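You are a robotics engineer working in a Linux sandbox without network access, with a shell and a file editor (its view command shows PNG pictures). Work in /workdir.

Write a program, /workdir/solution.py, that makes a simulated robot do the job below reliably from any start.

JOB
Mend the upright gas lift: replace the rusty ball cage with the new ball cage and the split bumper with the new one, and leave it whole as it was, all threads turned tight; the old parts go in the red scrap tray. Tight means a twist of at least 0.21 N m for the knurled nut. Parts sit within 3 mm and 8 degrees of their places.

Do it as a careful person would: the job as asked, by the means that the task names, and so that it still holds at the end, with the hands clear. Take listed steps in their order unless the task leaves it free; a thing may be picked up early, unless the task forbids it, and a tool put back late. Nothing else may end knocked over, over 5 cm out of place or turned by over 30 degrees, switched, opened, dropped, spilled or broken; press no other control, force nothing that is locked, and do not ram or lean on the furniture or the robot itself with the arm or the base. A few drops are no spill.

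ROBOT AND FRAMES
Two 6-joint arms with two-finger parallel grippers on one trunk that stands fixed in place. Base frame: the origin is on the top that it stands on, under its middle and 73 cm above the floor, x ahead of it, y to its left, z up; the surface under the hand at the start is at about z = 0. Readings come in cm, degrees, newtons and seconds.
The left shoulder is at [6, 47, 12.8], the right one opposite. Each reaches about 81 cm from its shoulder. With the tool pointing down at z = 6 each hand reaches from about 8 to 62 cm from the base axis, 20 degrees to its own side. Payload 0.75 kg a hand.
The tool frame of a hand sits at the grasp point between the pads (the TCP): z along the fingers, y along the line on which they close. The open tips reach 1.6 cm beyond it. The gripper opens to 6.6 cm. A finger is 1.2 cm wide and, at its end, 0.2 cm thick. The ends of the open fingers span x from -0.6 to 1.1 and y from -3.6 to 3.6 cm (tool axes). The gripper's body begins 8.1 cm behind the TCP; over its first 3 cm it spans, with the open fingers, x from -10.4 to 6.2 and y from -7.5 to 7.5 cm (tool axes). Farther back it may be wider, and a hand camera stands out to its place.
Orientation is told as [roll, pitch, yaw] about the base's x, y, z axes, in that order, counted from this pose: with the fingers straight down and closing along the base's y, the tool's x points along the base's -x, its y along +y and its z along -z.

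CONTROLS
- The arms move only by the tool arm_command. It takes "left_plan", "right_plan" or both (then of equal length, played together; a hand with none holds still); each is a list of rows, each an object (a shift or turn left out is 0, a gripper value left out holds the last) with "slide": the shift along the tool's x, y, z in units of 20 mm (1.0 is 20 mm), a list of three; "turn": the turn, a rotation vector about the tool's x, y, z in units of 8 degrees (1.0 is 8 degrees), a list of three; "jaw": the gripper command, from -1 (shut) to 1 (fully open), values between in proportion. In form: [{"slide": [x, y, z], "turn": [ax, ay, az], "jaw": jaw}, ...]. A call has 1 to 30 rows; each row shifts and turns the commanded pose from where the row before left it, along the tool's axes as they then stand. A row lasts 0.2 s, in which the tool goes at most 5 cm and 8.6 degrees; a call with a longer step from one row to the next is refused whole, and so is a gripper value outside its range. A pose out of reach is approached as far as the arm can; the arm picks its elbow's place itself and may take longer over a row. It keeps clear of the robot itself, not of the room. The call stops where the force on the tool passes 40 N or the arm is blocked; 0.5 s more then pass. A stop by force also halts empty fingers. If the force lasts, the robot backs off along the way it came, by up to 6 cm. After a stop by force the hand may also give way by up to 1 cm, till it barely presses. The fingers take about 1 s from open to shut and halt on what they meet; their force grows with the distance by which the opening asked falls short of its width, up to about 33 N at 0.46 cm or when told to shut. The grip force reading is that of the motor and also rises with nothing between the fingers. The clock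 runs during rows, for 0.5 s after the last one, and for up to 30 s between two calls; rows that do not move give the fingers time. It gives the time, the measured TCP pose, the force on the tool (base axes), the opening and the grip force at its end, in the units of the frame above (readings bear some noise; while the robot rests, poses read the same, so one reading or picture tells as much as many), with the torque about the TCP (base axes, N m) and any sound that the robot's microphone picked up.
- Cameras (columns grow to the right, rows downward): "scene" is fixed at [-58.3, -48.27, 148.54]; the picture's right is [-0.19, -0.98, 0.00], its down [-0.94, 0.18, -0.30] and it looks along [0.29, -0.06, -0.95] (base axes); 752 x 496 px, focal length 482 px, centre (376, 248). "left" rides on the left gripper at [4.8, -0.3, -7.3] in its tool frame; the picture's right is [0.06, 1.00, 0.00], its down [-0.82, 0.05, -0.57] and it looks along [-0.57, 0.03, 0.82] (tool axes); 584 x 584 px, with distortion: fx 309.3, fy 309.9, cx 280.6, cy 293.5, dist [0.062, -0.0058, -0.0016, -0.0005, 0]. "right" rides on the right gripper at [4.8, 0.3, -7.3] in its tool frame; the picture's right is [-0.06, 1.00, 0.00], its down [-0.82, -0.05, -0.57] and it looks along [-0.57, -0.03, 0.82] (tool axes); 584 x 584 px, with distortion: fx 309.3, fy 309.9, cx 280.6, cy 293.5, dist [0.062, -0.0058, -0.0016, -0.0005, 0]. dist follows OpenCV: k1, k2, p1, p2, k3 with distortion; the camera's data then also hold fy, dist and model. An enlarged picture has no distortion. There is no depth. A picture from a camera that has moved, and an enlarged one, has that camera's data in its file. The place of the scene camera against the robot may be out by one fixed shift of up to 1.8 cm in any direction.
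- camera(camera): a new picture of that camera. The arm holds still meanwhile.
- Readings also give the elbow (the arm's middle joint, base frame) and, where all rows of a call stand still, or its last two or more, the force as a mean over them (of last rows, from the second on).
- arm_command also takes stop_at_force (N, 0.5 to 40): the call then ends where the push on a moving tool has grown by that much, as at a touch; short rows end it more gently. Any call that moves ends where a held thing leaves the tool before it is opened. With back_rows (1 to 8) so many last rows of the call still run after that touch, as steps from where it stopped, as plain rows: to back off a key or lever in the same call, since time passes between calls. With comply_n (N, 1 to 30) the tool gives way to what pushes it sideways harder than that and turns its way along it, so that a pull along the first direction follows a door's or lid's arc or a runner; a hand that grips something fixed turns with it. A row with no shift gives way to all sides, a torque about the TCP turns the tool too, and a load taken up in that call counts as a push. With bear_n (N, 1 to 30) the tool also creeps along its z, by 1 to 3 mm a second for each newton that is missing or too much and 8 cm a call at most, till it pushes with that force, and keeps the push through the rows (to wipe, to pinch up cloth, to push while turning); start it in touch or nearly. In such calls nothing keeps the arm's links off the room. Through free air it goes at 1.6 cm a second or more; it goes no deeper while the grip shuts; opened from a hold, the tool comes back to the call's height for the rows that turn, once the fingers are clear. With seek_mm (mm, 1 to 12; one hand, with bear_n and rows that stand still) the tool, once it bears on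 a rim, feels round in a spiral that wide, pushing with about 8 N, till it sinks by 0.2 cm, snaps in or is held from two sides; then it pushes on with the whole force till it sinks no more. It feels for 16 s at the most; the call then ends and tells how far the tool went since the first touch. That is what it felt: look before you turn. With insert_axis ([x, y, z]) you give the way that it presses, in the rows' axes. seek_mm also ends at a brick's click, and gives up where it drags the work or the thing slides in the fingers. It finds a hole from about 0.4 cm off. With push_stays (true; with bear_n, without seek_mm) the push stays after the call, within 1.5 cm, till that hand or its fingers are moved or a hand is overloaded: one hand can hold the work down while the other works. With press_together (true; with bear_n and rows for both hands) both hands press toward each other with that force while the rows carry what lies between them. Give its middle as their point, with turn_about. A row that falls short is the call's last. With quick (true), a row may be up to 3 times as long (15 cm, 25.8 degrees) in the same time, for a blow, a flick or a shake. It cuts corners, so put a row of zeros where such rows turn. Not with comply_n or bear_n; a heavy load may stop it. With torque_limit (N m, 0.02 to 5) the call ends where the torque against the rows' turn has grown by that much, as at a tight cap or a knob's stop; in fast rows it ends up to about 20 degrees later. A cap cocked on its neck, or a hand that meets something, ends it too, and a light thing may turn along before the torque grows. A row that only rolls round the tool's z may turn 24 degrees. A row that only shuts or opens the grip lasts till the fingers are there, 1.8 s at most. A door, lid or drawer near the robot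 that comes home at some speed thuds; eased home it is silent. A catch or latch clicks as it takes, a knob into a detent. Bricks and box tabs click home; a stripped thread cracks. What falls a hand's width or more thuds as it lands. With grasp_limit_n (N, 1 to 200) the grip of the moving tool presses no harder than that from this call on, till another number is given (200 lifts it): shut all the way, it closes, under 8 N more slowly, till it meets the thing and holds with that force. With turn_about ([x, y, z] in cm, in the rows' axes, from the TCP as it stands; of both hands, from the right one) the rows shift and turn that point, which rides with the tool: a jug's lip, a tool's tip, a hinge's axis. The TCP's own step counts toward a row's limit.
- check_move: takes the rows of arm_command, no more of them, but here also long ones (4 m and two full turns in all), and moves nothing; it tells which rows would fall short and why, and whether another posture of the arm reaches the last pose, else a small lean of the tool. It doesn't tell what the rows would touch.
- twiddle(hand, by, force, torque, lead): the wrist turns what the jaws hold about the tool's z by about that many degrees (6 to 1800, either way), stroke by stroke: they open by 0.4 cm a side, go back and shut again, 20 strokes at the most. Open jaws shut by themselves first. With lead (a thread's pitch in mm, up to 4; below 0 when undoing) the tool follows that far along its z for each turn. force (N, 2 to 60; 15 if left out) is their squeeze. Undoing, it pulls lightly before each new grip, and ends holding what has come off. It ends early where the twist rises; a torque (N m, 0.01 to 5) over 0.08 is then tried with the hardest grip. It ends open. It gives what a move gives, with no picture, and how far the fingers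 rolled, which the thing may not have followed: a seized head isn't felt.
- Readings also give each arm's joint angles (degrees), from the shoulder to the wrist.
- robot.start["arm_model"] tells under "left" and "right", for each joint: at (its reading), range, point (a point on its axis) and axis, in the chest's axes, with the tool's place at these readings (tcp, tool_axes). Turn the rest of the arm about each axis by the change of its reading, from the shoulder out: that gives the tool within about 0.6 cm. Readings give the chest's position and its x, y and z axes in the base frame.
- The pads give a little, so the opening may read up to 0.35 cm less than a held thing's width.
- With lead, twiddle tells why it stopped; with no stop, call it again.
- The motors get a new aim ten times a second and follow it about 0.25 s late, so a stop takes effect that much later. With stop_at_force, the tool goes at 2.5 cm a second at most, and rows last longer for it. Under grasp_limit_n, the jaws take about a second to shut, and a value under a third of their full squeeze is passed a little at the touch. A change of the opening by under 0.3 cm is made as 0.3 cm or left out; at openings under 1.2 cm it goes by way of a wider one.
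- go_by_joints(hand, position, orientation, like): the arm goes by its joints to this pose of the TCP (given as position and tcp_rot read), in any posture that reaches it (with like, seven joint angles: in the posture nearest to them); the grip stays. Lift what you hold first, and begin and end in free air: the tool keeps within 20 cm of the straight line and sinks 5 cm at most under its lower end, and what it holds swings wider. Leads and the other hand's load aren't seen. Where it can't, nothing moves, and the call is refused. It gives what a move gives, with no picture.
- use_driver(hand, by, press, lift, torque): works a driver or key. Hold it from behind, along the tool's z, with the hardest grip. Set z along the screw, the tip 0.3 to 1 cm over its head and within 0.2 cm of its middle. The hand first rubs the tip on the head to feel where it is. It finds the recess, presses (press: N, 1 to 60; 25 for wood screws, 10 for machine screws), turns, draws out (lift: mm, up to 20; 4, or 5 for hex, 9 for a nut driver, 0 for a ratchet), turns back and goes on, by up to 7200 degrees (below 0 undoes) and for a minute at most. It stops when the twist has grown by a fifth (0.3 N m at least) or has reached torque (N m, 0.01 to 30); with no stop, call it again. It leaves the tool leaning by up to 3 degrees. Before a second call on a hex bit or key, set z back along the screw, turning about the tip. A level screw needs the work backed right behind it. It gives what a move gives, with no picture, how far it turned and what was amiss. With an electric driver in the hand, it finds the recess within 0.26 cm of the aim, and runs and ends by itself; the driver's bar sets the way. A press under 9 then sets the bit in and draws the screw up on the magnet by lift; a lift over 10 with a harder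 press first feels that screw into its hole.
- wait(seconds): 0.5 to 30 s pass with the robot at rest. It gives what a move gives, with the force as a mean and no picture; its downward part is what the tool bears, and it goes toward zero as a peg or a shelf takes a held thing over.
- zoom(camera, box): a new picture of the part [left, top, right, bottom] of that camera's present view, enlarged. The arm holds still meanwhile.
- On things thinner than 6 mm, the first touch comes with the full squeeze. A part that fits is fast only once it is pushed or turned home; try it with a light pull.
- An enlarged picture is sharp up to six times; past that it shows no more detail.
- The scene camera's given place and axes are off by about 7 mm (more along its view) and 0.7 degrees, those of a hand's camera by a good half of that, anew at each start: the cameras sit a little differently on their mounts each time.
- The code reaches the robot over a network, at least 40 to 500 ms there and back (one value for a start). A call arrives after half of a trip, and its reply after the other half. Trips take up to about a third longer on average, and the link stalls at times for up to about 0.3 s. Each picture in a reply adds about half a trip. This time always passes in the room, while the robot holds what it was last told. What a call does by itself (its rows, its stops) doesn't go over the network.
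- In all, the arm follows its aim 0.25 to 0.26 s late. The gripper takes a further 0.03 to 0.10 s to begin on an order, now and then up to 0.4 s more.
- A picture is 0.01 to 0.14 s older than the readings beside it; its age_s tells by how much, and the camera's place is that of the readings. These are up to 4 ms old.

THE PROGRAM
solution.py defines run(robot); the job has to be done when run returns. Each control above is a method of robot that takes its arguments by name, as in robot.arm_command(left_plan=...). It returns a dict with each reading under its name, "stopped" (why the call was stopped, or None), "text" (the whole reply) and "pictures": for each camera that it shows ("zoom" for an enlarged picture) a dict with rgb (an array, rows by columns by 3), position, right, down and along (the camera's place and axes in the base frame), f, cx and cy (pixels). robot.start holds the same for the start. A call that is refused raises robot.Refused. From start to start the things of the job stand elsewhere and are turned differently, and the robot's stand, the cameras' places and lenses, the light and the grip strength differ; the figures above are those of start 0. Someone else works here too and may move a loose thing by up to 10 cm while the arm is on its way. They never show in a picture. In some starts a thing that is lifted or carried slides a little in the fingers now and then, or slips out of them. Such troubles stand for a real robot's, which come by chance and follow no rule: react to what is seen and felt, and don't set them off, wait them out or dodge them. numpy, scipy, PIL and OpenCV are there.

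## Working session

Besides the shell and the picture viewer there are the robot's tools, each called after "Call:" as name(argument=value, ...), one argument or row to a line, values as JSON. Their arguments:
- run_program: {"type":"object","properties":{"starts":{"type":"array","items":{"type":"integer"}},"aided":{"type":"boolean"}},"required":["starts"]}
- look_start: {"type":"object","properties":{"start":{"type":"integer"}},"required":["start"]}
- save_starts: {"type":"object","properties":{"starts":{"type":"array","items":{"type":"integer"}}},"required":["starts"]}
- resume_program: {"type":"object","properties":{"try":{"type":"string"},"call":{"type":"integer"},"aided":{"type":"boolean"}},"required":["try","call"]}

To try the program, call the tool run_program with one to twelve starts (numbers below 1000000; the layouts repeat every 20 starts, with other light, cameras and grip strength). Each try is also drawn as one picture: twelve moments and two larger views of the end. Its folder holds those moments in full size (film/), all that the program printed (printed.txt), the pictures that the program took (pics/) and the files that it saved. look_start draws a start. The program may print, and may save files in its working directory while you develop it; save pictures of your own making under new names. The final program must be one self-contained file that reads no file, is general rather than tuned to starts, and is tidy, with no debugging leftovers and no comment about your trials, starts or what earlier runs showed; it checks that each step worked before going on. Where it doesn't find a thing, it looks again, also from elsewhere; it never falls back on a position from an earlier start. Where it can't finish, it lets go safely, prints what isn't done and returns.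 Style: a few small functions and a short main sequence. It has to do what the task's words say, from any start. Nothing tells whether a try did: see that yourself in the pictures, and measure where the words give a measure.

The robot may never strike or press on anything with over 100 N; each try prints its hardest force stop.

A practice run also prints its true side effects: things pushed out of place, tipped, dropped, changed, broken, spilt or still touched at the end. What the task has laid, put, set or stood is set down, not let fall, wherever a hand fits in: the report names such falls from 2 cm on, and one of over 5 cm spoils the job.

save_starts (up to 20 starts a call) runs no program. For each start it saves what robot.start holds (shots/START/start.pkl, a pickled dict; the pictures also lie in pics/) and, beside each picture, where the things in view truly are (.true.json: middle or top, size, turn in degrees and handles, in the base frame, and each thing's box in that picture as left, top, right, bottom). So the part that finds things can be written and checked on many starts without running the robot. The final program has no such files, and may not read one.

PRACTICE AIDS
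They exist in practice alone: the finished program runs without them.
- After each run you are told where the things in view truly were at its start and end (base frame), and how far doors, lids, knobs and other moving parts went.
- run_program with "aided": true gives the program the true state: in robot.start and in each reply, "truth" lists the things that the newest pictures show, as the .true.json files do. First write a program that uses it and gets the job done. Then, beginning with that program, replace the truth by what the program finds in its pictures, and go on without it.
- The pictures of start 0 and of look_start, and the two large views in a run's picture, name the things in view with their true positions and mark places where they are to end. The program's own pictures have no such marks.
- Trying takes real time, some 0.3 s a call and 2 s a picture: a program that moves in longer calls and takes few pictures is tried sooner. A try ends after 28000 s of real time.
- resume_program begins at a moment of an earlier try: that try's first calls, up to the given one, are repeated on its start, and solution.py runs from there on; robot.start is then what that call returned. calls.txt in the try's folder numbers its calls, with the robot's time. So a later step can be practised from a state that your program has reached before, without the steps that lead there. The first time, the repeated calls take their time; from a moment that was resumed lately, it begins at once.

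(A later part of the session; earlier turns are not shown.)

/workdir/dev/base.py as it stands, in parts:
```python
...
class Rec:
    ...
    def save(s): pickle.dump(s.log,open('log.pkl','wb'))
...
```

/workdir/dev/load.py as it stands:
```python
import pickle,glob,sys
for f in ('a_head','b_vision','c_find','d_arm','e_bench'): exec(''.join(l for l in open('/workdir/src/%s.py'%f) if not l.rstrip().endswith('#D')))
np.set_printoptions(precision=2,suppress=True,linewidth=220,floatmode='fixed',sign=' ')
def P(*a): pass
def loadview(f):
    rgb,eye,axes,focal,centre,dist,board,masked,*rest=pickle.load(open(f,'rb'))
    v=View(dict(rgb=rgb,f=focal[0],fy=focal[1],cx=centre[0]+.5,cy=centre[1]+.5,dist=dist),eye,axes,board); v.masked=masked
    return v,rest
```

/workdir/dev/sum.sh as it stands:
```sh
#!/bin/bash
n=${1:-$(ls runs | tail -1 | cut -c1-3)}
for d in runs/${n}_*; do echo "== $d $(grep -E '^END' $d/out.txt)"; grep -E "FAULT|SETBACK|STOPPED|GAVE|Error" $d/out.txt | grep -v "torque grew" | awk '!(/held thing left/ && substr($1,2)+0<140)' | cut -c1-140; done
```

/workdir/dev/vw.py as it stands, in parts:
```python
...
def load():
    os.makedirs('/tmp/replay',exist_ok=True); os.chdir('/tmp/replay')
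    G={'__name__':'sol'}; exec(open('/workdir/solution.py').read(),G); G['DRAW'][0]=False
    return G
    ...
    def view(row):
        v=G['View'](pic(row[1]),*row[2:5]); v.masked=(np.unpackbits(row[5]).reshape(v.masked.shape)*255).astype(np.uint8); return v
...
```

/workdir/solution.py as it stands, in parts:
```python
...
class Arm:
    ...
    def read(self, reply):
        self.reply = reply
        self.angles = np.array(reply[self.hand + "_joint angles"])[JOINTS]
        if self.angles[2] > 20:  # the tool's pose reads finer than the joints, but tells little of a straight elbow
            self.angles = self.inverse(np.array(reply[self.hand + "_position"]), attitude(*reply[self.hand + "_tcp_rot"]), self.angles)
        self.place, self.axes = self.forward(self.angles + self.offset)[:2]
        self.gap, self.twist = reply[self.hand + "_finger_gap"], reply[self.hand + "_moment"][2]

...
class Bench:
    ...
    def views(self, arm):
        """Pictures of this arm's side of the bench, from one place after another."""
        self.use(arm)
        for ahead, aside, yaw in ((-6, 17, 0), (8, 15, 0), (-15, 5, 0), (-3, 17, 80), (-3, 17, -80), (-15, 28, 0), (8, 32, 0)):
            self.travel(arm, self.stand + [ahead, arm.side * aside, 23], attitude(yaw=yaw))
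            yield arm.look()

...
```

Call:
run_program(
  starts=[6001,222,205,204,208,209,211,232],
  aided=true,
)

```text
start 6001: the program ran to its end; ended at 1113 s after 737 calls; force stops 0; side effects: none; picture: runs/040_start6001/film.png
truly, at the start (base frame, cm): new bumper middle [26.5, -6.0, 2.9], turned -90.0 degrees; new ball cage middle [26.5, 1.0, 2.4], turned -90.0 degrees; outer tube middle [30.5, 14.0, 12.6], turned -90.0 degrees; knurled nut middle [30.5, 14.0, 18.6], turned -90.0 degrees; red scrap tray top [38.5, -5.0, 1.6], turned -90.0 degrees; piston stand middle [30.5, 14.0, 10.3], turned -90.0 degrees; red scrap tray middle [38.5, -5.0, 2.7], turned -90.0 degrees; repair kit board middle [33.5, 14.0, 1.4], turned -90.0 degrees; gas lift leaflet middle [62.0, 13.5, 13.3], turned -89.0 degrees
truly, at the end (base frame, cm): outer tube middle [30.2, 14.2, 12.6], turned -93.0 degrees; knurled nut middle [30.2, 14.2, 18.6], turned -17.0 degrees; rusty ball cage middle [38.2, -2.7, 2.0], turned -90.0 degrees; split bumper middle [36.9, -9.8, 2.5], turned -86.0 degrees; red scrap tray top [38.5, -5.0, 1.6], turned -90.0 degrees; piston stand middle [30.2, 14.2, 10.3], turned -92.0 degrees; repair kit board middle [33.5, 14.1, 1.4], turned -90.0 degrees; red scrap tray middle [38.5, -5.0, 2.7], turned -90.0 degrees

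start 222: the program ran to its end; ended at 1318 s after 727 calls; force stops 0; side effects: none; picture: runs/040_start222/film.png
truly, at the start (base frame, cm): new bumper middle [26.5, -6.0, 2.9], turned -90.0 degrees; new ball cage middle [26.5, 1.0, 2.4], turned -90.0 degrees; outer tube middle [30.5, 14.0, 12.6], turned -90.0 degrees; knurled nut middle [30.5, 14.0, 18.6], turned -90.0 degrees; red scrap tray top [35.8, -4.1, 1.6], turned -99.0 degrees; piston stand middle [30.5, 14.0, 10.3], turned -90.0 degrees; red scrap tray middle [35.8, -4.1, 2.7], turned -99.0 degrees; repair kit board middle [33.5, 14.0, 1.4], turned -90.0 degrees; gas lift leaflet middle [60.7, 15.9, 13.3], turned -90.0 degrees
truly, at the end (base frame, cm): outer tube middle [30.3, 14.1, 12.6], turned -91.0 degrees; knurled nut middle [30.3, 14.2, 18.6], turned -35.0 degrees; rusty ball cage middle [35.8, -2.0, 2.0], turned -99.0 degrees; split bumper middle [35.2, -5.8, 2.5], turned -121.0 degrees; red scrap tray top [35.8, -4.1, 1.6], turned -99.0 degrees; piston stand middle [30.3, 14.2, 10.3], turned -91.0 degrees; repair kit board middle [33.5, 14.0, 1.4], turned -90.0 degrees; red scrap tray middle [35.8, -4.1, 2.7], turned -99.0 degrees

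start 205: the program ran to its end; ended at 1107 s after 825 calls; force stops 0; side effects: none; picture: runs/040_start205/film.png
truly, at the start (base frame, cm): new bumper middle [26.5, -6.0, 2.9], turned -90.0 degrees; new ball cage middle [26.5, 1.0, 2.4], turned -90.0 degrees; outer tube middle [30.5, 14.0, 12.6], turned -90.0 degrees; knurled nut middle [30.5, 14.0, 18.6], turned -90.0 degrees; red scrap tray top [38.5, -5.0, 1.6], turned -90.0 degrees; red scrap tray middle [38.5, -5.0, 2.7], turned -90.0 degrees; piston stand middle [30.5, 14.0, 10.3], turned -90.0 degrees; repair kit board middle [33.5, 14.0, 1.4], turned -90.0 degrees; gas lift leaflet middle [60.9, 14.9, 13.3], turned -91.0 degrees
truly, at the end (base frame, cm): outer tube middle [30.4, 14.3, 12.6], turned -92.0 degrees; knurled nut middle [30.3, 14.2, 18.6], turned -34.0 degrees; rusty ball cage middle [38.0, -2.3, 2.0], turned -87.0 degrees; split bumper middle [37.9, -6.7, 2.5], turned -91.0 degrees; red scrap tray top [38.5, -4.5, 1.6], turned -90.0 degrees; piston stand middle [30.3, 14.2, 10.3], turned -90.0 degrees; repair kit board middle [33.5, 14.1, 1.4], turned -90.0 degrees; red scrap tray middle [38.5, -4.5, 2.7], turned -90.0 degrees

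start 204: the program ran to its end; ended at 1215 s after 792 calls; force stops 0; side effects: none; picture: runs/040_start204/film.png
truly, at the start (base frame, cm): new bumper middle [26.5, -6.0, 2.9], turned -90.0 degrees; new ball cage middle [26.5, 1.0, 2.4], turned -90.0 degrees; outer tube middle [30.5, 14.0, 12.6], turned -90.0 degrees; knurled nut middle [30.5, 14.0, 18.6], turned -90.0 degrees; red scrap tray top [38.5, -5.0, 1.6], turned -90.0 degrees; piston stand middle [30.5, 14.0, 10.3], turned -90.0 degrees; repair kit board middle [33.5, 14.0, 1.4], turned -90.0 degrees; red scrap tray middle [38.5, -5.0, 2.7], turned -90.0 degrees; gas lift leaflet middle [60.8, 12.8, 13.3], turned -89.0 degrees
truly, at the end (base frame, cm): outer tube middle [30.3, 14.4, 12.6], turned -87.0 degrees; knurled nut middle [30.3, 14.3, 18.6], turned -64.0 degrees; rusty ball cage middle [37.9, -2.4, 2.0], turned -88.0 degrees; split bumper middle [37.9, -6.6, 2.5], turned -87.0 degrees; red scrap tray top [38.5, -4.9, 1.6], turned -90.0 degrees; piston stand middle [30.3, 14.3, 10.3], turned -90.0 degrees; repair kit board middle [33.5, 14.1, 1.4], turned -90.0 degrees; red scrap tray middle [38.5, -4.9, 2.7], turned -90.0 degrees

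start 208: the program ran to its end; ended at 1154 s after 768 calls; force stops 0; side effects: gl cage old was dropped, not set down; picture: runs/040_start208/film.png
truly, at the start (base frame, cm): new bumper middle [26.5, -6.0, 2.9], turned -90.0 degrees; new ball cage middle [26.5, 1.0, 2.4], turned -90.0 degrees; outer tube middle [30.5, 14.0, 12.6], turned -90.0 degrees; knurled nut middle [30.5, 14.0, 18.6], turned -90.0 degrees; red scrap tray top [38.5, -5.0, 1.6], turned -90.0 degrees; piston stand middle [30.5, 14.0, 10.3], turned -90.0 degrees; red scrap tray middle [38.5, -5.0, 2.7], turned -90.0 degrees; repair kit board middle [33.5, 14.0, 1.4], turned -90.0 degrees; gas lift leaflet middle [60.4, 13.0, 13.3], turned -88.0 degrees
truly, at the end (base frame, cm): outer tube middle [30.3, 14.2, 12.6], turned -92.0 degrees; knurled nut middle [30.2, 14.2, 18.6], turned -58.0 degrees; rusty ball cage middle [38.7, -2.8, 2.0], turned 116.0 degrees; split bumper middle [38.1, -6.8, 2.5], turned -163.0 degrees; red scrap tray top [38.5, -5.0, 1.6], turned -90.0 degrees; piston stand middle [30.2, 14.2, 10.3], turned -92.0 degrees; repair kit board middle [33.5, 14.0, 1.4], turned -90.0 degrees; red scrap tray middle [38.5, -5.0, 2.7], turned -90.0 degrees

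start 209: the program ran to its end; ended at 1438 s after 916 calls; force stops 0; side effects: none; picture: runs/040_start209/film.png
truly, at the start (base frame, cm): new bumper middle [26.5, -6.0, 2.9], turned -90.0 degrees; new ball cage middle [26.5, 1.0, 2.4], turned -90.0 degrees; outer tube middle [30.5, 14.0, 12.6], turned -90.0 degrees; knurled nut middle [30.5, 14.0, 18.6], turned -90.0 degrees; red scrap tray top [38.5, -5.0, 1.6], turned -90.0 degrees; red scrap tray middle [38.5, -5.0, 2.7], turned -90.0 degrees; piston stand middle [30.5, 14.0, 10.3], turned -90.0 degrees; repair kit board middle [33.5, 14.0, 1.4], turned -90.0 degrees; gas lift leaflet middle [60.7, 12.7, 13.3], turned -90.0 degrees
truly, at the end (base frame, cm): outer tube middle [30.3, 14.2, 12.6], turned -94.0 degrees; knurled nut middle [30.2, 14.2, 18.6], turned 53.0 degrees; rusty ball cage middle [37.8, -2.8, 2.0], turned -91.0 degrees; split bumper middle [37.8, -6.8, 2.5], turned -112.0 degrees; red scrap tray top [38.5, -5.0, 1.6], turned -90.0 degrees; piston stand middle [30.2, 14.2, 10.3], turned -92.0 degrees; repair kit board middle [33.5, 14.0, 1.4], turned -90.0 degrees; red scrap tray middle [38.5, -5.0, 2.7], turned -90.0 degrees

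start 211: the program ran to its end; ended at 1129 s after 818 calls; force stops 0; side effects: none; picture: runs/040_start211/film.png
truly, at the start (base frame, cm): new bumper middle [26.5, -11.0, 2.9], turned -90.0 degrees; new ball cage middle [26.5, -4.0, 2.4], turned -90.0 degrees; outer tube middle [30.5, 9.0, 12.6], turned -90.0 degrees; knurled nut middle [30.5, 9.0, 18.6], turned -90.0 degrees; red scrap tray top [38.5, -10.0, 1.6], turned -90.0 degrees; piston stand middle [30.5, 9.0, 10.3], turned -90.0 degrees; red scrap tray middle [38.5, -10.0, 2.7], turned -90.0 degrees; repair kit board middle [33.5, 9.0, 1.4], turned -90.0 degrees; gas lift leaflet middle [61.0, 2.6, 13.3], turned -90.0 degrees
truly, at the end (base frame, cm): outer tube middle [30.3, 9.2, 12.6], turned -93.0 degrees; knurled nut middle [30.3, 9.2, 18.6], turned -34.0 degrees; rusty ball cage middle [38.1, -7.7, 2.0], turned -89.0 degrees; split bumper middle [37.9, -11.7, 2.5], turned -89.0 degrees; red scrap tray top [38.5, -9.9, 1.6], turned -90.0 degrees; piston stand middle [30.3, 9.2, 10.3], turned -91.0 degrees; red scrap tray middle [38.5, -9.9, 2.7], turned -90.0 degrees; repair kit board middle [33.5, 9.0, 1.4], turned -90.0 degrees

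start 232: the program ran to its end; ended at 1216 s after 747 calls; force stops 0; side effects: gl cage old was dropped, not set down; picture: runs/040_start232/film.png
truly, at the start (base frame, cm): new bumper middle [26.5, -6.0, 2.9], turned -90.0 degrees; new ball cage middle [26.5, 1.0, 2.4], turned -90.0 degrees; outer tube middle [30.5, 14.0, 12.6], turned -90.0 degrees; knurled nut middle [30.5, 14.0, 18.6], turned -90.0 degrees; red scrap tray top [38.5, -5.0, 1.6], turned -90.0 degrees; piston stand middle [30.5, 14.0, 10.3], turned -90.0 degrees; red scrap tray middle [38.5, -5.0, 2.7], turned -90.0 degrees; repair kit board middle [33.5, 14.0, 1.4], turned -90.0 degrees; gas lift leaflet middle [61.2, 12.0, 13.3], turned -91.0 degrees
truly, at the end (base frame, cm): outer tube middle [30.4, 14.3, 12.6], turned -91.0 degrees; knurled nut middle [30.4, 14.3, 18.6], turned -64.0 degrees; rusty ball cage middle [38.4, -2.5, 2.8], turned 111.0 degrees; split bumper middle [37.5, -6.6, 2.5], turned -94.0 degrees; red scrap tray top [38.5, -4.9, 1.6], turned -90.0 degrees; piston stand middle [30.4, 14.3, 10.3], turned -90.0 degrees; repair kit board middle [33.5, 14.1, 1.4], turned -90.0 degrees; red scrap tray middle [38.5, -4.9, 2.7], turned -90.0 degrees
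```

```bash
cd /workdir && dev/sum.sh 040; grep -h "fallen?" runs/040*/out.txt | head -40
```

```text
== runs/040_start204 END t1198 0
FAULT lift
SETBACK #349 the new bumper has left the fingers
== runs/040_start205 END t1089 0
FAULT lift
SETBACK #479 the new ball cage has left the fingers
SETBACK #531 the new ball cage does not sit in its place
== runs/040_start208 END t1136 0
FAULT set_down
SETBACK #225 the rusty ball cage has left the fingers
SETBACK #279 the split bumper does not lie as it did
== runs/040_start209 END t1420 0
FAULT set_down
  #157 arm_command STOPPED stopped in row 5 (left hand): the held thing left the tool; the commanded pose is now the measured one
SETBACK #344 the split bumper does not lie as it did
  #740 arm_command STOPPED stopped in row 5 (left hand): the held thing left the tool; the commanded pose is now the measured one
== runs/040_start211 END t1112 0
FAULT lift
SETBACK #576 the outer tube has left the fingers
== runs/040_start222 END t1296 0
FAULT set_down
SETBACK #258 the lower washer has left the fingers
== runs/040_start232 END t1197 0
FAULT set_down
SETBACK #242 the rusty ball cage has left the fingers
== runs/040_start6001 END t1081 0
  #576 arm_command STOPPED stopped in row 5 (left hand): the held thing left the tool; the commanded pose is now the measured one
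SETBACK #725 the split bumper is not in the scrap tray
   fallen? the new bumper [25. -8.47 2.22] [ 0.26 0.96 -0.06] 1.46
   fallen? the new bumper [24.82 -8.37 2.2 ] [ 0.29 0.96 -0.01] 1.20
   fallen? the new bumper [24.74 -8.51 2.46] [ 0.31 0.95 -0.02] 1.53
   fallen? the new bumper [ 24.36 -10.2 1.32] [ 0.42 0.91 -0.03] 0.62
   fallen? the new bumper [26.2 -6.58 0.92] [-0.65 -0.44 0.62] 0.22
   fallen? the new bumper [25.63 -7.04 1.4 ] [ 0.76 0.64 -0.06] 0.49
   fallen? the new bumper [24.83 -7.06 1.85] [ 0.22 -0.98 -0.04] 0.35
   fallen? the knurled nut [40.97 27.44 2.1 ] [ 1. 0.09 -0. ] 1.10
   fallen? the knurled nut [42.66 27.61 2.09] [-1. -0.09 0. ] 1.25
   fallen? the knurled nut [41.09 27.21 2.05] [ 0.99 0.11 -0. ] 1.01
   fallen? the knurled nut [42.78 27.39 2.04] [-0.99 -0.11 0. ] 1.39
   fallen? the knurled nut [41.24 27.29 1.97] [1. 0.09 0.01] 1.07
   fallen? the knurled nut [42.93 27.43 2. ] [-1. -0.09 -0.01] 1.42
   fallen? the knurled nut [41.43 27.75 2.26] [ 1. 0.06 -0.02] 1.20
   fallen? the knurled nut [43.13 27.85 2.22] [-1. -0.06 0.02] 1.25
   fallen? the knurled nut [40.95 27.33 1.99] [ 1. 0.09 -0. ] 0.98
   fallen? the knurled nut [42.65 27.49 1.99] [-1. -0.09 0. ] 1.34
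   fallen? the knurled nut [41.12 27.42 1.98] [ 1. 0.07 -0.02] 1.13
   fallen? the knurled nut [42.82 27.54 1.94] [-1. -0.07 0.02] 1.32
   fallen? the knurled nut [27.36 -6.94 1.24] [0.76 0.29 0.58] 0.19
   fallen? the knurled nut [28.66 -6.45 2.22] [-0.76 -0.29 -0.58] 0.08
   fallen? the knurled nut [41.12 27.69 2. ] [ 1. 0.04 -0.01] 1.15
   fallen? the knurled nut [42.82 27.75 1.98] [-1. -0.04 0.01] 1.37
   fallen? the rusty ball cage [38.65 -2.6 2.29] [ 0.94 0.35 -0. ] 2.23
   fallen? the rusty ball cage [38.74 -2.53 2.28] [ 0.94 0.35 -0. ] 2.26
   fallen? the rusty ball cage [38.68 -2.66 2.08] [ 0.94 0.35 -0.01] 2.21
   fallen? the rusty ball cage [38.69 -2.51 2.2 ] [ 0.94 0.33 -0. ] 2.23
   fallen? the rusty ball cage [38.73 -2.64 1.92] [ 0.93 0.36 -0. ] 2.15
   fallen? the rusty ball cage [38.71 -2.36 2.53] [ 0.94 0.35 -0. ] 2.26
   fallen? the rusty ball cage [ 39.15 -13.68 1.26] [-0.06 -0.46 0.88] 0.22
   fallen? the rusty ball cage [39.66 -3.26 1.58] [-0.08 0.41 0.91] 0.07
```

```bash
cd /workdir && sed -n '/#157 arm_command/,/STEP take_off the outer/p' runs/040_start209/out.txt | grep -v "spotted\|fallen" | cut -c1-200 | head -30; echo ...; sed -n '/STEP screw_on/,/nut set/p' runs/040_start209/out.txt | cut -c1-220 | head -70
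```

```text
  #157 arm_command STOPPED stopped in row 5 (left hand): the held thing left the tool; the commanded pose is now the measured one
  #157 arm_command {'heard': 'thud'}
SETBACK #157 stopped in row 5 (left hand): the held thing left the tool; the commanded pose is now the measured one
   stand [31.57 14.34 0.93] 0.89
   nut [ 0.12 -0. -0.45] 0.27
STEP take_off the knurled nut
STEP take_off the outer tube
...
STEP screw_on the knurled nut
   spotted? the knurled nut [40.79 27.56 2.45] [0.99 0.12 0. ] [0.76 0.68] tone [-1.15 -0.17 -0.76] dist 14
   spotted? the knurled nut [40.76 27.57 2.44] [ 0.99 0.12 -0.01] [0.87 0.73] tone [-1.15 -0.17 -0.76] dist 12
shut the knurled nut #708 t1094 l [42.07 27.7 3.38] [-0.6 12.6 6.4] gap 2.69 F [-0.1, 0.4, -0.6] Mz 0.03
      truth [([40.5, 27.2, 2.6], 96.0, 90)] stand [([30.5, 14.1, 10.3], -89.0, 0)]
      off [-0.01 -0.01 -0.06]
   held the knurled nut [ 1.13 -0.01 1.17] lean [-55.92 0.03 -12.5 ] 0.94 1 0
   held the knurled nut [ 1.12 -0.02 1.18] lean [-55.91 0.06 -12.53] 0.92 1 0
down the knurled nut #724 t1119 l [33.35 27.45 3.37] [ -0.1 -47.7 -0.3] gap 2.69 F [0.9, -1.6, 3.7] Mz 0.01
      truth [([33.2, 26.8, 2.7], 69.0, 29)] stand [([30.5, 14.1, 10.3], -89.0, 0)]
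   spotted? the knurled nut [33.61 27.14 0.96] [-0. -0. 1.] [0.89 0.48] tone [-1.26 -0.17 -0.77] dist 15
   spotted? the knurled nut [33.59 27.19 1.02] [-0. -0. 1.] [0.94 0.52] tone [-1.21 -0.16 -0.8 ] dist 12
shut the knurled nut #739 t1141 l [33.78 27.25 2.77] [ 0.4 0.2 -0.3] gap 2.69 F [1.5, 0.5, 0.6] Mz -0.02
      truth [([32.7, 26.8, 1.9], 67.0, 0)] stand [([30.5, 14.1, 10.3], -89.0, 0)]
      off [0.04 0.06 0.06]
  #740 arm_command STOPPED stopped in row 5 (left hand): the held thing left the tool; the commanded pose is now the measured one
SETBACK #740 stopped in row 5 (left hand): the held thing left the tool; the commanded pose is now the measured one
   stand [31.6 14.28 0.93] 0.76
   nut [-0.12 0.02 0.03] 0.30
STEP screw_on the knurled nut
   spotted? the knurled nut [33.3 27.09 0.74] [-0. -0. 1.] [0.97 0.53] tone [-1.1 -0.15 -0.72] dist 33
   spotted? the knurled nut [33.1 27.27 0.94] [0. 0. 1.] [0.92 0.51] tone [-1.3 -0.18 -0.77] dist 14
   spotted? the knurled nut [33.09 27.29 1.01] [ 0. -0. 1.] [0.9 0.5] tone [-1.13 -0.17 -0.77] dist 12
shut the knurled nut #762 t1176 l [33.21 27.38 2.73] [0.5 0.4 0. ] gap 2.69 F [-0.4, 1.9, 0.6] Mz -0.05
      truth [([32.2, 27.0, 1.9], 68.0, 0)] stand [([30.5, 14.1, 10.3], -89.0, 0)]
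      off [-0.03 0.08 0.02]
   held the knurled nut [ 0.14 -0. 1.71] lean [ 0.54 0.54 -57.29] 0.94 1 0
   held the knurled nut [ 0.14 -0.01 1.72] lean [ 0.28 0.53 -57.3 ] 0.88 1 0
   stand [31.62 14.31 0.96] 0.79
   held the knurled nut [ 0.17 -0.01 1.68] lean [ -0.28 0.53 -57.3 ] 0.94 1 0
   stand [31.6 14.28 0.91] 0.87
   held the knurled nut [ 0.17 -0.01 1.69] lean [ -0.22 0.53 -57.3 ] 0.92 1 0
   stand [31.61 14.29 0.92] 0.90
lined up 1 #783 t1201 l [31.78 14.26 21.01] [ 0.8 -0.9 -0.4] gap 2.69 F [2.9, -3.2, 0.8] Mz -0.01
      truth [([30.6, 14.0, 20.2], 68.0, 1)] stand [([30.5, 14.1, 10.3], -89.0, 0)]
     lower 17.95 [0. 0.] [0.02 0.02 0.04] [-0.1, -1.9, 2.3]
     lower 17.50 [0. 0.] [-0.03 0.05 0.05] [4.0, -7.1, 4.9]
   held the knurled nut [ 0.17 -0.01 1.7 ] lean [ -0.36 0.53 -57.3 ] 0.95 1 0
      truth [([30.5, 14.1, 19.4], 68.0, 0)] stand [([30.5, 14.1, 10.3], -89.0, 0)]
nut set #786 t1205 l [31.74 14.33 20.16] [ 0.6 -0.3 -0.1] gap 2.69 F [4.0, -7.1, 4.9] Mz 0.05
```

```bash
cd /workdir && grep -B22 -A12 "SETBACK #531" runs/040_start205/out.txt | cut -c1-220; echo; grep -B6 -A12 "SETBACK #279" runs/040_start208/out.txt | cut -c1-220;  echo; grep -B6 -A8 "SETBACK #344" runs/040_start209/out.txt | cut -c1-220; echo; grep -B4 -A8 "SETBACK #725" runs/040_start6001/out.txt | cut -c1-220
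```

```text
   stand [29.77 14.01 1.15] 0.84
   held the new ball cage [0.29 0.01 1.68] lean [ 0.6 0.15 -57.3 ] 0.97 1 0
   stand [29.79 14.07 1.12] 0.93
   held the new ball cage [0.29 0.01 1.68] lean [ 0.43 0.15 -57.3 ] 0.97 1 0
   stand [29.76 14.06 1.09] 0.91
lined up 1 #510 t680 l [30. 14.05 21.12] [ 0.2 0.8 -0.6] gap 2.32 F [0.9, -0.9, 0.1] Mz 0.09
      truth [([30.4, 14.1, 19.9], -115.0, 1)] stand [([30.5, 14.1, 10.3], -89.0, 0)]
     lower 17.93 [0. 0.] [ 0.09 -0. 0.16] [3.4, -4.0, 3.5]
     lower 17.50 [0. 0.] [0.03 0.01 0.02] [-0.8, -0.5, 2.0]
   held the new ball cage [0.29 0.01 1.68] lean [ 0.53 0.15 -57.3 ] 0.96 1 0
      truth [([30.5, 14.1, 19.1], -115.0, 1)] stand [([30.5, 14.1, 10.3], -89.0, 0)]
     lower 17.05 [0. 0.] [-0.05 0.05 0.06] [-0.7, 0.1, 2.7]
     lower 16.57 [0. 0.] [0.01 0.03 0.01] [0.9, -1.9, 3.9]
     lower 16.10 [0. 0.] [0.01 0.07 0.07] [1.7, -2.1, 3.1]
   held the new ball cage [0.29 0.01 1.68] lean [ 0.52 0.15 -57.3 ] 0.89 1 0
      truth [([30.4, 14.1, 17.7], -114.0, 1)] stand [([30.5, 14.1, 10.3], -89.0, 0)]
     lower 15.56 [0. 0.] [ 0.03 -0. 0.08] [1.3, -1.2, 4.3]
     lower 14.95 [0. 0.] [0.07 0.04 0.07] [0.5, 0.1, 2.7]
   held the new ball cage [0.28 0.01 1.69] lean [ 0.75 0.15 -57.29] 0.81 1 0
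      truth [([30.5, 14.1, 16.6], -114.0, 1)] stand [([30.5, 14.1, 10.3], -89.0, 0)]
   stand [29.77 14.05 1.15] 0.76
   on top the new ball cage -1.03
SETBACK #531 the new ball cage does not sit in its place
   stand [29.77 14.06 1.1 ] 0.77
   on top the new ball cage 0.22
STEP put_on the new ball cage
   stand [29.78 14.05 1.14] 0.77
   on top the new ball cage 0.17
STEP put_on the upper washer
   spotted? the upper washer [31.87 32.45 1.26] [-0. -0. 1.] [0.96] tone [-0.35 0.11 0.22] dist 14
   spotted? the upper washer [31.88 32.46 1.24] [-0. 0. 1.] [0.89] tone [-0.37 0.11 0.22] dist 12
shut the upper washer #549 t720 l [32.09 32.29 2.94] [ -0.2 0.5 -39.6] gap 2.48 F [-0.2, -0.1, 0.0] Mz -0.03
      truth [([32.5, 32.5, 1.5], -130.0, 0)] stand [([30.5, 14.1, 10.3], -89.0, 0)]
      off [-0.01 0.02 0. ]
   held the upper washer [0.24 0.01 1.68] lean [ 0.39 -0.35 -57.3 ] 0.99 1 0

   held the split bumper [ 0.49 -0.01 2.18] lean [ 0.36 0.57 -57.3 ] 0.92 1 0
down the split bumper #272 t437 l [22.8 -2.95 3.26] [ 1.2 -0.4 -80.2] gap 2.45 F [-4.4, 13.2, 2.1] Mz 0.08
      truth [([23.2, -2.2, 2.1], -170.0, 1)] stand [([30.5, 14.1, 10.3], -89.0, 0)]
STEP scrap the split bumper
   spotted? the split bumper [24.05 -1.28 0.9 ] [-0. -0. 1.] [0.08] tone [ 0.03 -0. 0.01] dist 16
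   spotted? the split bumper [21.04 3.11 1.13] [-0. -0. 1.] [0.97] tone [-0.22 0.09 0.22] dist 16
SETBACK #279 the split bumper does not lie as it did
STEP scrap the split bumper
   spotted? the split bumper [21.06 3.15 1.18] [-0. -0. 1.] [0.99] tone [-0.2 0.09 0.22] dist 16
   spotted? the split bumper [21.05 3.13 1.16] [-0. -0. 1.] [0.97] tone [-0.34 0.09 0.22] dist 13
shut the split bumper #293 t473 r [21.4 3.11 3.27] [-0.3 -0.2 0.6] gap 2.23 F [-0.1, 2.4, -0.4] Mz -0.01
      truth [([21.2, 3.3, 2.1], -162.0, 1)] stand [([30.5, 14.1, 10.3], -89.0, 0)]
      off [ 0.05 -0.02 -0.01]
   held the split bumper [ 0.31 -0. 2.15] lean [ -0.14 -0.31 -57.3 ] 0.82 1 0
   held the split bumper [0.31 0. 2.14] lean [ -0.04 -0.32 -57.3 ] 0.84 1 0
down the split bumper #303 t488 r [38.31 -7.04 3.58] [-0.1 -0.1 -0.1] gap 2.23 F [-2.4, -2.8, 4.2] Mz 0.09
      truth [([38.1, -6.9, 2.5], -163.0, 0)] stand [([30.5, 14.1, 10.3], -89.0, 0)]
   spotted? the split bumper [37.97 -7.02 1.52] [-0. -0. 1.] [0.95] tone [-0.21 0.09 0.22] dist 16
STEP put_on the new bumper

   stand [31.58 14.29 0.85] 0.81
   held the split bumper [ 0.32 -0. 2.22] lean [ 0.42 0.03 -57.3 ] 0.94 1 0
down the split bumper #337 t585 l [23.56 -1.48 3.13] [0.1 0.3 0.1] gap 2.46 F [3.8, -7.3, 7.9] Mz 0.11
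      truth [([22.0, -1.8, 2.1], -91.0, 0)] stand [([30.5, 14.1, 10.3], -89.0, 0)]
STEP scrap the split bumper
   spotted? the split bumper [23.88 -0.34 0.87] [-0. -0. 1.] [0.18] tone [ 0.06 -0. -0. ] dist 16
SETBACK #344 the split bumper does not lie as it did
STEP scrap the split bumper
   spotted? the split bumper [24.45 2.52 0.77] [-0. -0. 1.] [0.96] tone [-0.22 0.09 0.21] dist 31
   spotted? the split bumper [24.38 2.33 0.88] [-0. -0. 1.] [1.] tone [-0.19 0.09 0.21] dist 16
   spotted? the split bumper [24.39 2.29 0.91] [-0. -0. 1.] [0.97] tone [-0.29 0.09 0.21] dist 13
shut the split bumper #361 t627 r [24.42 2.3 3.14] [ -0.1 -12. -0.4] gap 2.19 F [0.3, 2.4, 0.5] Mz 0.03
      truth [([23.5, 2.3, 2.1], -110.0, 0)] stand [([30.5, 14.1, 10.3], -89.0, 0)]
      off [ 0.07 0. -0.01]
   held the split bumper [ 0.44 -0.02 2.26] lean [-12.01 -0.07 -56.03] 0.93 1 0

STEP scrap the rusty ball cage
   spotted? the rusty ball cage [38.36 -3.26 1.33] [0. 0. 1.] [0.92] tone [-0.59 -0.31 0. ] dist 15
STEP scrap the split bumper
   spotted? the split bumper [38.51 -8.34 1.36] [-0. 0. 1.] [0.19] tone [-0.52 -0.75 0.17] dist 15
SETBACK #725 the split bumper is not in the scrap tray
STEP scrap the split bumper
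   spotted? the split bumper [ 37.21 -10.27 1.52] [-0. 0. 1.] [0.98] tone [-0.28 0.09 0.24] dist 36
   spotted? the split bumper [ 37.01 -10.38 1.37] [-0. 0. 1.] [0.97] tone [-0.16 0.1 0.23] dist 16
END t1081 0
```

```bash
cd /workdir && grep -H "on top the" runs/03[0-9]*/out.txt runs/040*/out.txt | awk '{v=$NF; if (v<-0.25||v>0.42) print}' | head -30; grep -h "on top the" runs/03[0-9]*/out.txt runs/040*/out.txt | wc -l; ls runs/040_start205/dbg | sed -n '/52/,/54/p' | head; cat dev/top1.py | head -40
```

```text
runs/030_start214/out.txt:   on top the upper washer -0.75
runs/030_start215/out.txt:   on top the split bumper -2.20
runs/030_start217/out.txt:   on top the new ball cage -0.58
runs/030_start222/out.txt:   on top the lower washer -0.75
runs/031_start222/out.txt:   on top the outer tube -3.05
runs/031_start222/out.txt:   on top the outer tube -3.35
runs/031_start222/out.txt:   on top the outer tube -3.15
runs/031_start232/out.txt:   on top the rusty ball cage -0.58
runs/031_start232/out.txt:   on top the rusty ball cage -0.53
runs/031_start232/out.txt:   on top the rusty ball cage -0.58
runs/031_start306/out.txt:   on top the outer tube -3.55
runs/038_start5075/out.txt:   on top the new ball cage -1.48
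runs/040_start204/out.txt:   on top the new bumper -2.15
runs/040_start205/out.txt:   on top the new ball cage -0.63
runs/040_start205/out.txt:   on top the new ball cage -1.03
runs/040_start211/out.txt:   on top the outer tube -3.10
runs/040_start222/out.txt:   on top the lower washer -0.80
710
052.jpg
054.jpg
452.jpg
456.jpg
460.jpg
463.jpg
465.jpg
473.jpg
484.jpg
487.jpg
exec(open('/workdir/dev/load.py').read())
EXP={'bumper':(1.25,14.3),'lower':(1.3,14.9),'cage':(1.3,15.58),'upper':(1.3,16.3),'tube':(2.5,16.8)}
def top_height(view, radius, stand):
    def far_rim(eye):
        shown = (RIM @ eye < 0.3 * np.hypot(*eye[:2])) & ~hidden(RIM * radius, eye, 0.6, -1, 3)
        return RIM[shown] * radius, np.cross(UP, RIM)[shown]
    shifts = grid((0.04, 0.04), (0.04, 0.04), (3, 0.05))
    return 15 + shifts[best_shift(view, far_rim, stand + 15 * UP, LEVEL, shifts), 2]
for f in sorted(glob.glob(sys.argv[1])):
    v,(stand,name,stack)=loadview(f)
    r,h=[e for k,e in EXP.items() if k in name][0]
    print(f[5:],name,'%.2f'%(top_height(v,r,stand)-h), '%.2f'%(top_height(v,1.3,stand)-h))
```

```bash
cd /workdir && python3 -c "
from PIL import Image
import glob
fs=[f for f in sorted(glob.glob('runs/040_start205/dbg/53*.jpg'))][:2]
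print(fs)
ims=[Image.open(f).crop((180,200,400,420)).resize((660,660),Image.LANCZOS) for f in fs]
o=Image.new('RGB',(1320,660)); [o.paste(i,(660*k,0)) for k,i in enumerate(ims)]; o.save('/tmp/a.png')"
```

```text
['runs/040_start205/dbg/531.jpg', 'runs/040_start205/dbg/535.jpg']
```

View /tmp/a.png

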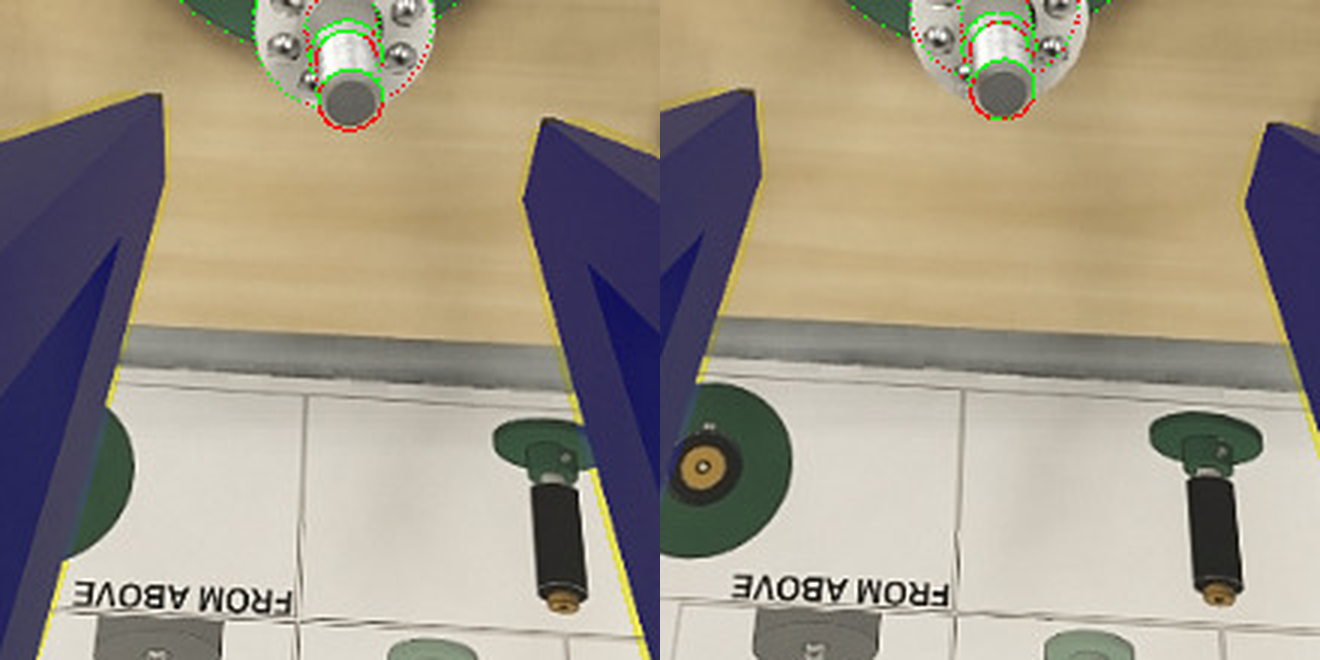

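```bash
cd /workdir && cat dev/vw.py; cat dev/replay.py; ls runs/040_start205/pics | head -5; ls runs/040_start205
```

```text
"""Rebuilds the calibrated views of a debug run: views_of(run) -> G, bench, [(call, view, truth, arm state)]"""
import sys,os,pickle,glob,json,numpy as np
from PIL import Image
def load():
    os.makedirs('/tmp/replay',exist_ok=True); os.chdir('/tmp/replay')
    G={'__name__':'sol'}; exec(open('/workdir/solution.py').read(),G); G['DRAW'][0]=False
    return G
def views_of(run,G):
    run='/workdir/runs/'+run; cache='/tmp/replay/'+os.path.basename(run)+'.pkl'
    def pic(f):
        p=json.load(open(f[:-4]+'.json')); p['rgb']=np.array(Image.open(f).convert('RGB')); return p
    if not os.path.exists(cache):
        log=pickle.load(open(run+'/log.pkl','rb'))
        pics=sorted((f for f in glob.glob(run+'/pics/*.png') if not os.path.basename(f).startswith('000')),key=lambda f:int(os.path.basename(f).split('_')[0]))
        at={};k=0
        for i,(n,kw,o) in enumerate(log):
            if n=='camera':
                while not pics[k].endswith(kw['camera']+'.png'): k+=1
                at[i]=pics[k];k+=1
        class Fake:
            Refused=type('Refused',(Exception,),{}); start=log[0][2]; n=0
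            def __getattr__(s,name):
                def f(**kw):
                    s.n+=1; assert log[s.n][0]==name,(s.n,name)
                    o=dict(log[s.n][2])
                    if name=='camera': o['pictures']={kw['camera']:pic(at[s.n])}
                    return o
                return f
        class Done(BaseException): pass
        got=[]
        def ready(bench):
            bench.find_stand()
            bench.calibrate(bench.fitter); next(bench.views(bench.fitter)); bench.calibrate(bench.helper); got.append(bench); raise Done()
        keep=G['get_ready']; G['get_ready']=ready; fake=Fake()
        try: G['run'](fake)
        except Done: pass
        G['get_ready']=keep
        bench=got[0]; arms={a.hand:a for a in (bench.fitter,bench.helper)}; out=[]; truth={}
        for i in range(fake.n+1,len(log)):
            n,kw,o=log[i]
            now={}
            for t in o.get('truth',[]):
                if 'tilt' in t: now.setdefault(t['name'],[]).append((t['centre'],t['yaw'],t['tilt']))
            truth={**truth,**now}
            if n=='arm_command': arms['left' if 'left_plan' in kw else 'right'].read(o)
            if n=='camera':
                fake.n=i-1; a=arms[kw['camera']]; v=a.look()
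                out.append((i,at[i],v.eye,v.axes,v.board,np.packbits(v.masked>0),truth,(a.place,a.axes,a.gap)))
        pickle.dump((bench.stand,out),open(cache,'wb'))
    stand,out=pickle.load(open(cache,'rb'))
    def view(row):
        v=G['View'](pic(row[1]),*row[2:5]); v.masked=(np.unpackbits(row[5]).reshape(v.masked.shape)*255).astype(np.uint8); return v
    return stand,out,view
"""Replays a debug run's log through the present debug build: replay.py RUN LASTCALL"""
import sys,os,pickle,glob,json,numpy as np
from PIL import Image
run,last=os.path.abspath(sys.argv[1]),int(sys.argv[2])
log=pickle.load(open(run+'/log.pkl','rb'))
pics=sorted(f for f in glob.glob(run+'/pics/*.png') if not os.path.basename(f).startswith('000'))
class Done(BaseException): pass
class Fake:
    Refused=type('Refused',(Exception,),{})
    start=log[0][2]; n=0; k=0
    def __getattr__(s,name):
        def f(**kw):
            s.n+=1
            if s.n>last: raise Done()
            assert log[s.n][0]==name,(s.n,name,log[s.n][0])
            o=dict(log[s.n][2])
            if name=='camera':
                while not pics[s.k].endswith(kw['camera']+'.png'): s.k+=1
                p=json.load(open(pics[s.k][:-4]+'.json')); p['rgb']=np.array(Image.open(pics[s.k]).convert('RGB')); s.k+=1
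                o['pictures']={kw['camera']:p}
            return o
        return f
os.makedirs('/tmp/replay',exist_ok=True); os.chdir('/tmp/replay')
G={'__name__':'sol'}; exec(open('/workdir/solution.py').read(),G)
try: G['run'](Fake())
except Done: pass
000_left.json
000_left.png
000_right.json
000_right.png
000_scene.json
calls.txt
dbg
film
film.png
log.pkl
out.txt
pics
printed.txt
solution.py
```

```bash
cd /workdir && nproc && cat > dev/dumptop.py <<'EOF'
"""Replays a debug run with its own solution.py and dumps the on_top views."""
import sys,os,pickle,glob,json,numpy as np
from PIL import Image
run=os.path.abspath(sys.argv[1])
log=pickle.load(open(run+'/log.pkl','rb'))
pics=sorted((f for f in glob.glob(run+'/pics/*.png') if not os.path.basename(f).startswith('000')),key=lambda f:int(os.path.basename(f).split('_')[0]))
class Done(BaseException): pass
class Fake:
    Refused=type('Refused',(Exception,),{})
    start=log[0][2]; n=0; k=0
    def __getattr__(s,name):
        def f(**kw):
            s.n+=1
            if s.n>=len(log) or log[s.n][0]!=name: raise Done()
            o=dict(log[s.n][2])
            if name=='camera':
                while not pics[s.k].endswith(kw['camera']+'.png'): s.k+=1
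                p=json.load(open(pics[s.k][:-4]+'.json')); p['rgb']=np.array(Image.open(pics[s.k]).convert('RGB')); s.last=pics[s.k]; s.k+=1
                o['pictures']={kw['camera']:p}
            return o
        return f
wd='/tmp/top/'+os.path.basename(run); os.makedirs(wd,exist_ok=True); os.chdir(wd)
G={'__name__':'sol'}; exec(open(run+'/solution.py').read(),G); G['DRAW'][0]=False
fake=Fake(); out=[]; inner=G['Bench'].on_top
def on_top(self,view,part):
    if part.shape is not G['NUT']: out.append((fake.n,fake.last,view.eye,view.axes,view.board,np.packbits(view.masked>0),self.stand.copy(),part.name,part.radius,part.seat+part.height))
    return inner(self,view,part)
G['Bench'].on_top=on_top
try: G['run'](fake)
except Done: pass
pickle.dump(out,open(wd+'.pkl','wb')); print(run,fake.n,len(log),len(out))
EOF
ls -d runs/03[89]_* runs/040_* runs/031_* | OMP_NUM_THREADS=1 OPENBLAS_NUM_THREADS=1 timeout 570 xargs -P $(nproc) -n1 python3 dev/dumptop.py 2>&1 | tail -50
```

```text
2
Stopped, as the rusty ball cage cannot be found. Not done: scrap the rusty ball cage, take off the lower washer, take off the split bumper, scrap the split bumper, put on the new bumper, put on the lower washer, put on the new ball cage, put on the upper washer, put on the outer tube, screw on the knurled nut, scrap the rusty ball cage, scrap the split bumper
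/workdir/runs/031_start232 443 444 8
Stopped, as the outer tube cannot be found. Not done: take off the outer tube, take off the upper washer, take off the rusty ball cage, scrap the rusty ball cage, take off the lower washer, take off the split bumper, scrap the split bumper, put on the new bumper, put on the lower washer, put on the new ball cage, put on the upper washer, put on the outer tube, screw on the knurled nut, scrap the rusty ball cage, scrap the split bumper
/workdir/runs/031_start222 351 352 4
/workdir/runs/031_start233 892 893 13
/workdir/runs/031_start303 825 826 13
/workdir/runs/031_start304 696 697 13
/workdir/runs/031_start305 748 749 13
Stopped, as the outer tube lies askew in the fingers. Not done: put on the outer tube, screw on the knurled nut, scrap the rusty ball cage, scrap the split bumper
/workdir/runs/031_start306 706 707 13
/workdir/runs/031_start307 748 749 13
/workdir/runs/031_start308 677 678 13
/workdir/runs/031_start309 793 794 13
/workdir/runs/031_start310 820 821 13
/workdir/runs/031_start311 748 749 13
/workdir/runs/038_start414 676 677 13
/workdir/runs/038_start5005 808 809 13
/workdir/runs/038_start5006 728 729 13
/workdir/runs/038_start5021 731 732 13
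/workdir/runs/038_start5022 933 934 13
/workdir/runs/038_start5026 771 772 13
/workdir/runs/038_start5046 712 713 13
/workdir/runs/038_start5047 687 688 13
/workdir/runs/038_start5072 744 745 13
/workdir/runs/038_start5074 751 752 13
/workdir/runs/038_start5075 778 779 15
/workdir/runs/038_start5076 783 784 13
/workdir/runs/039_start6000 795 796 13
/workdir/runs/039_start6002 1034 1035 13
/workdir/runs/039_start6003 679 680 13
Stopped, as the knurled nut cannot be found. Not done: take off the knurled nut, take off the outer tube, take off the upper washer, take off the rusty ball cage, scrap the rusty ball cage, take off the lower washer, take off the split bumper, scrap the split bumper, put on the new bumper, put on the lower washer, put on the new ball cage, put on the upper washer, put on the outer tube, screw on the knurled nut, scrap the rusty ball cage, scrap the split bumper
/workdir/runs/039_start6001 339 340 0
/workdir/runs/039_start6004 736 737 13
/workdir/runs/039_start6005 704 705 13
/workdir/runs/039_start6006 708 709 13
/workdir/runs/039_start6007 766 767 13
/workdir/runs/039_start6008 738 739 13
/workdir/runs/039_start6009 814 815 13
/workdir/runs/039_start6010 759 760 13
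/workdir/runs/039_start6011 821 822 13
/workdir/runs/040_start205 825 826 16
/workdir/runs/040_start204 792 793 14
/workdir/runs/040_start208 768 769 13
/workdir/runs/040_start211 818 819 14
/workdir/runs/040_start222 727 728 14
/workdir/runs/040_start209 916 917 13
/workdir/runs/040_start6001 737 738 13
/workdir/runs/040_start232 747 748 13
```

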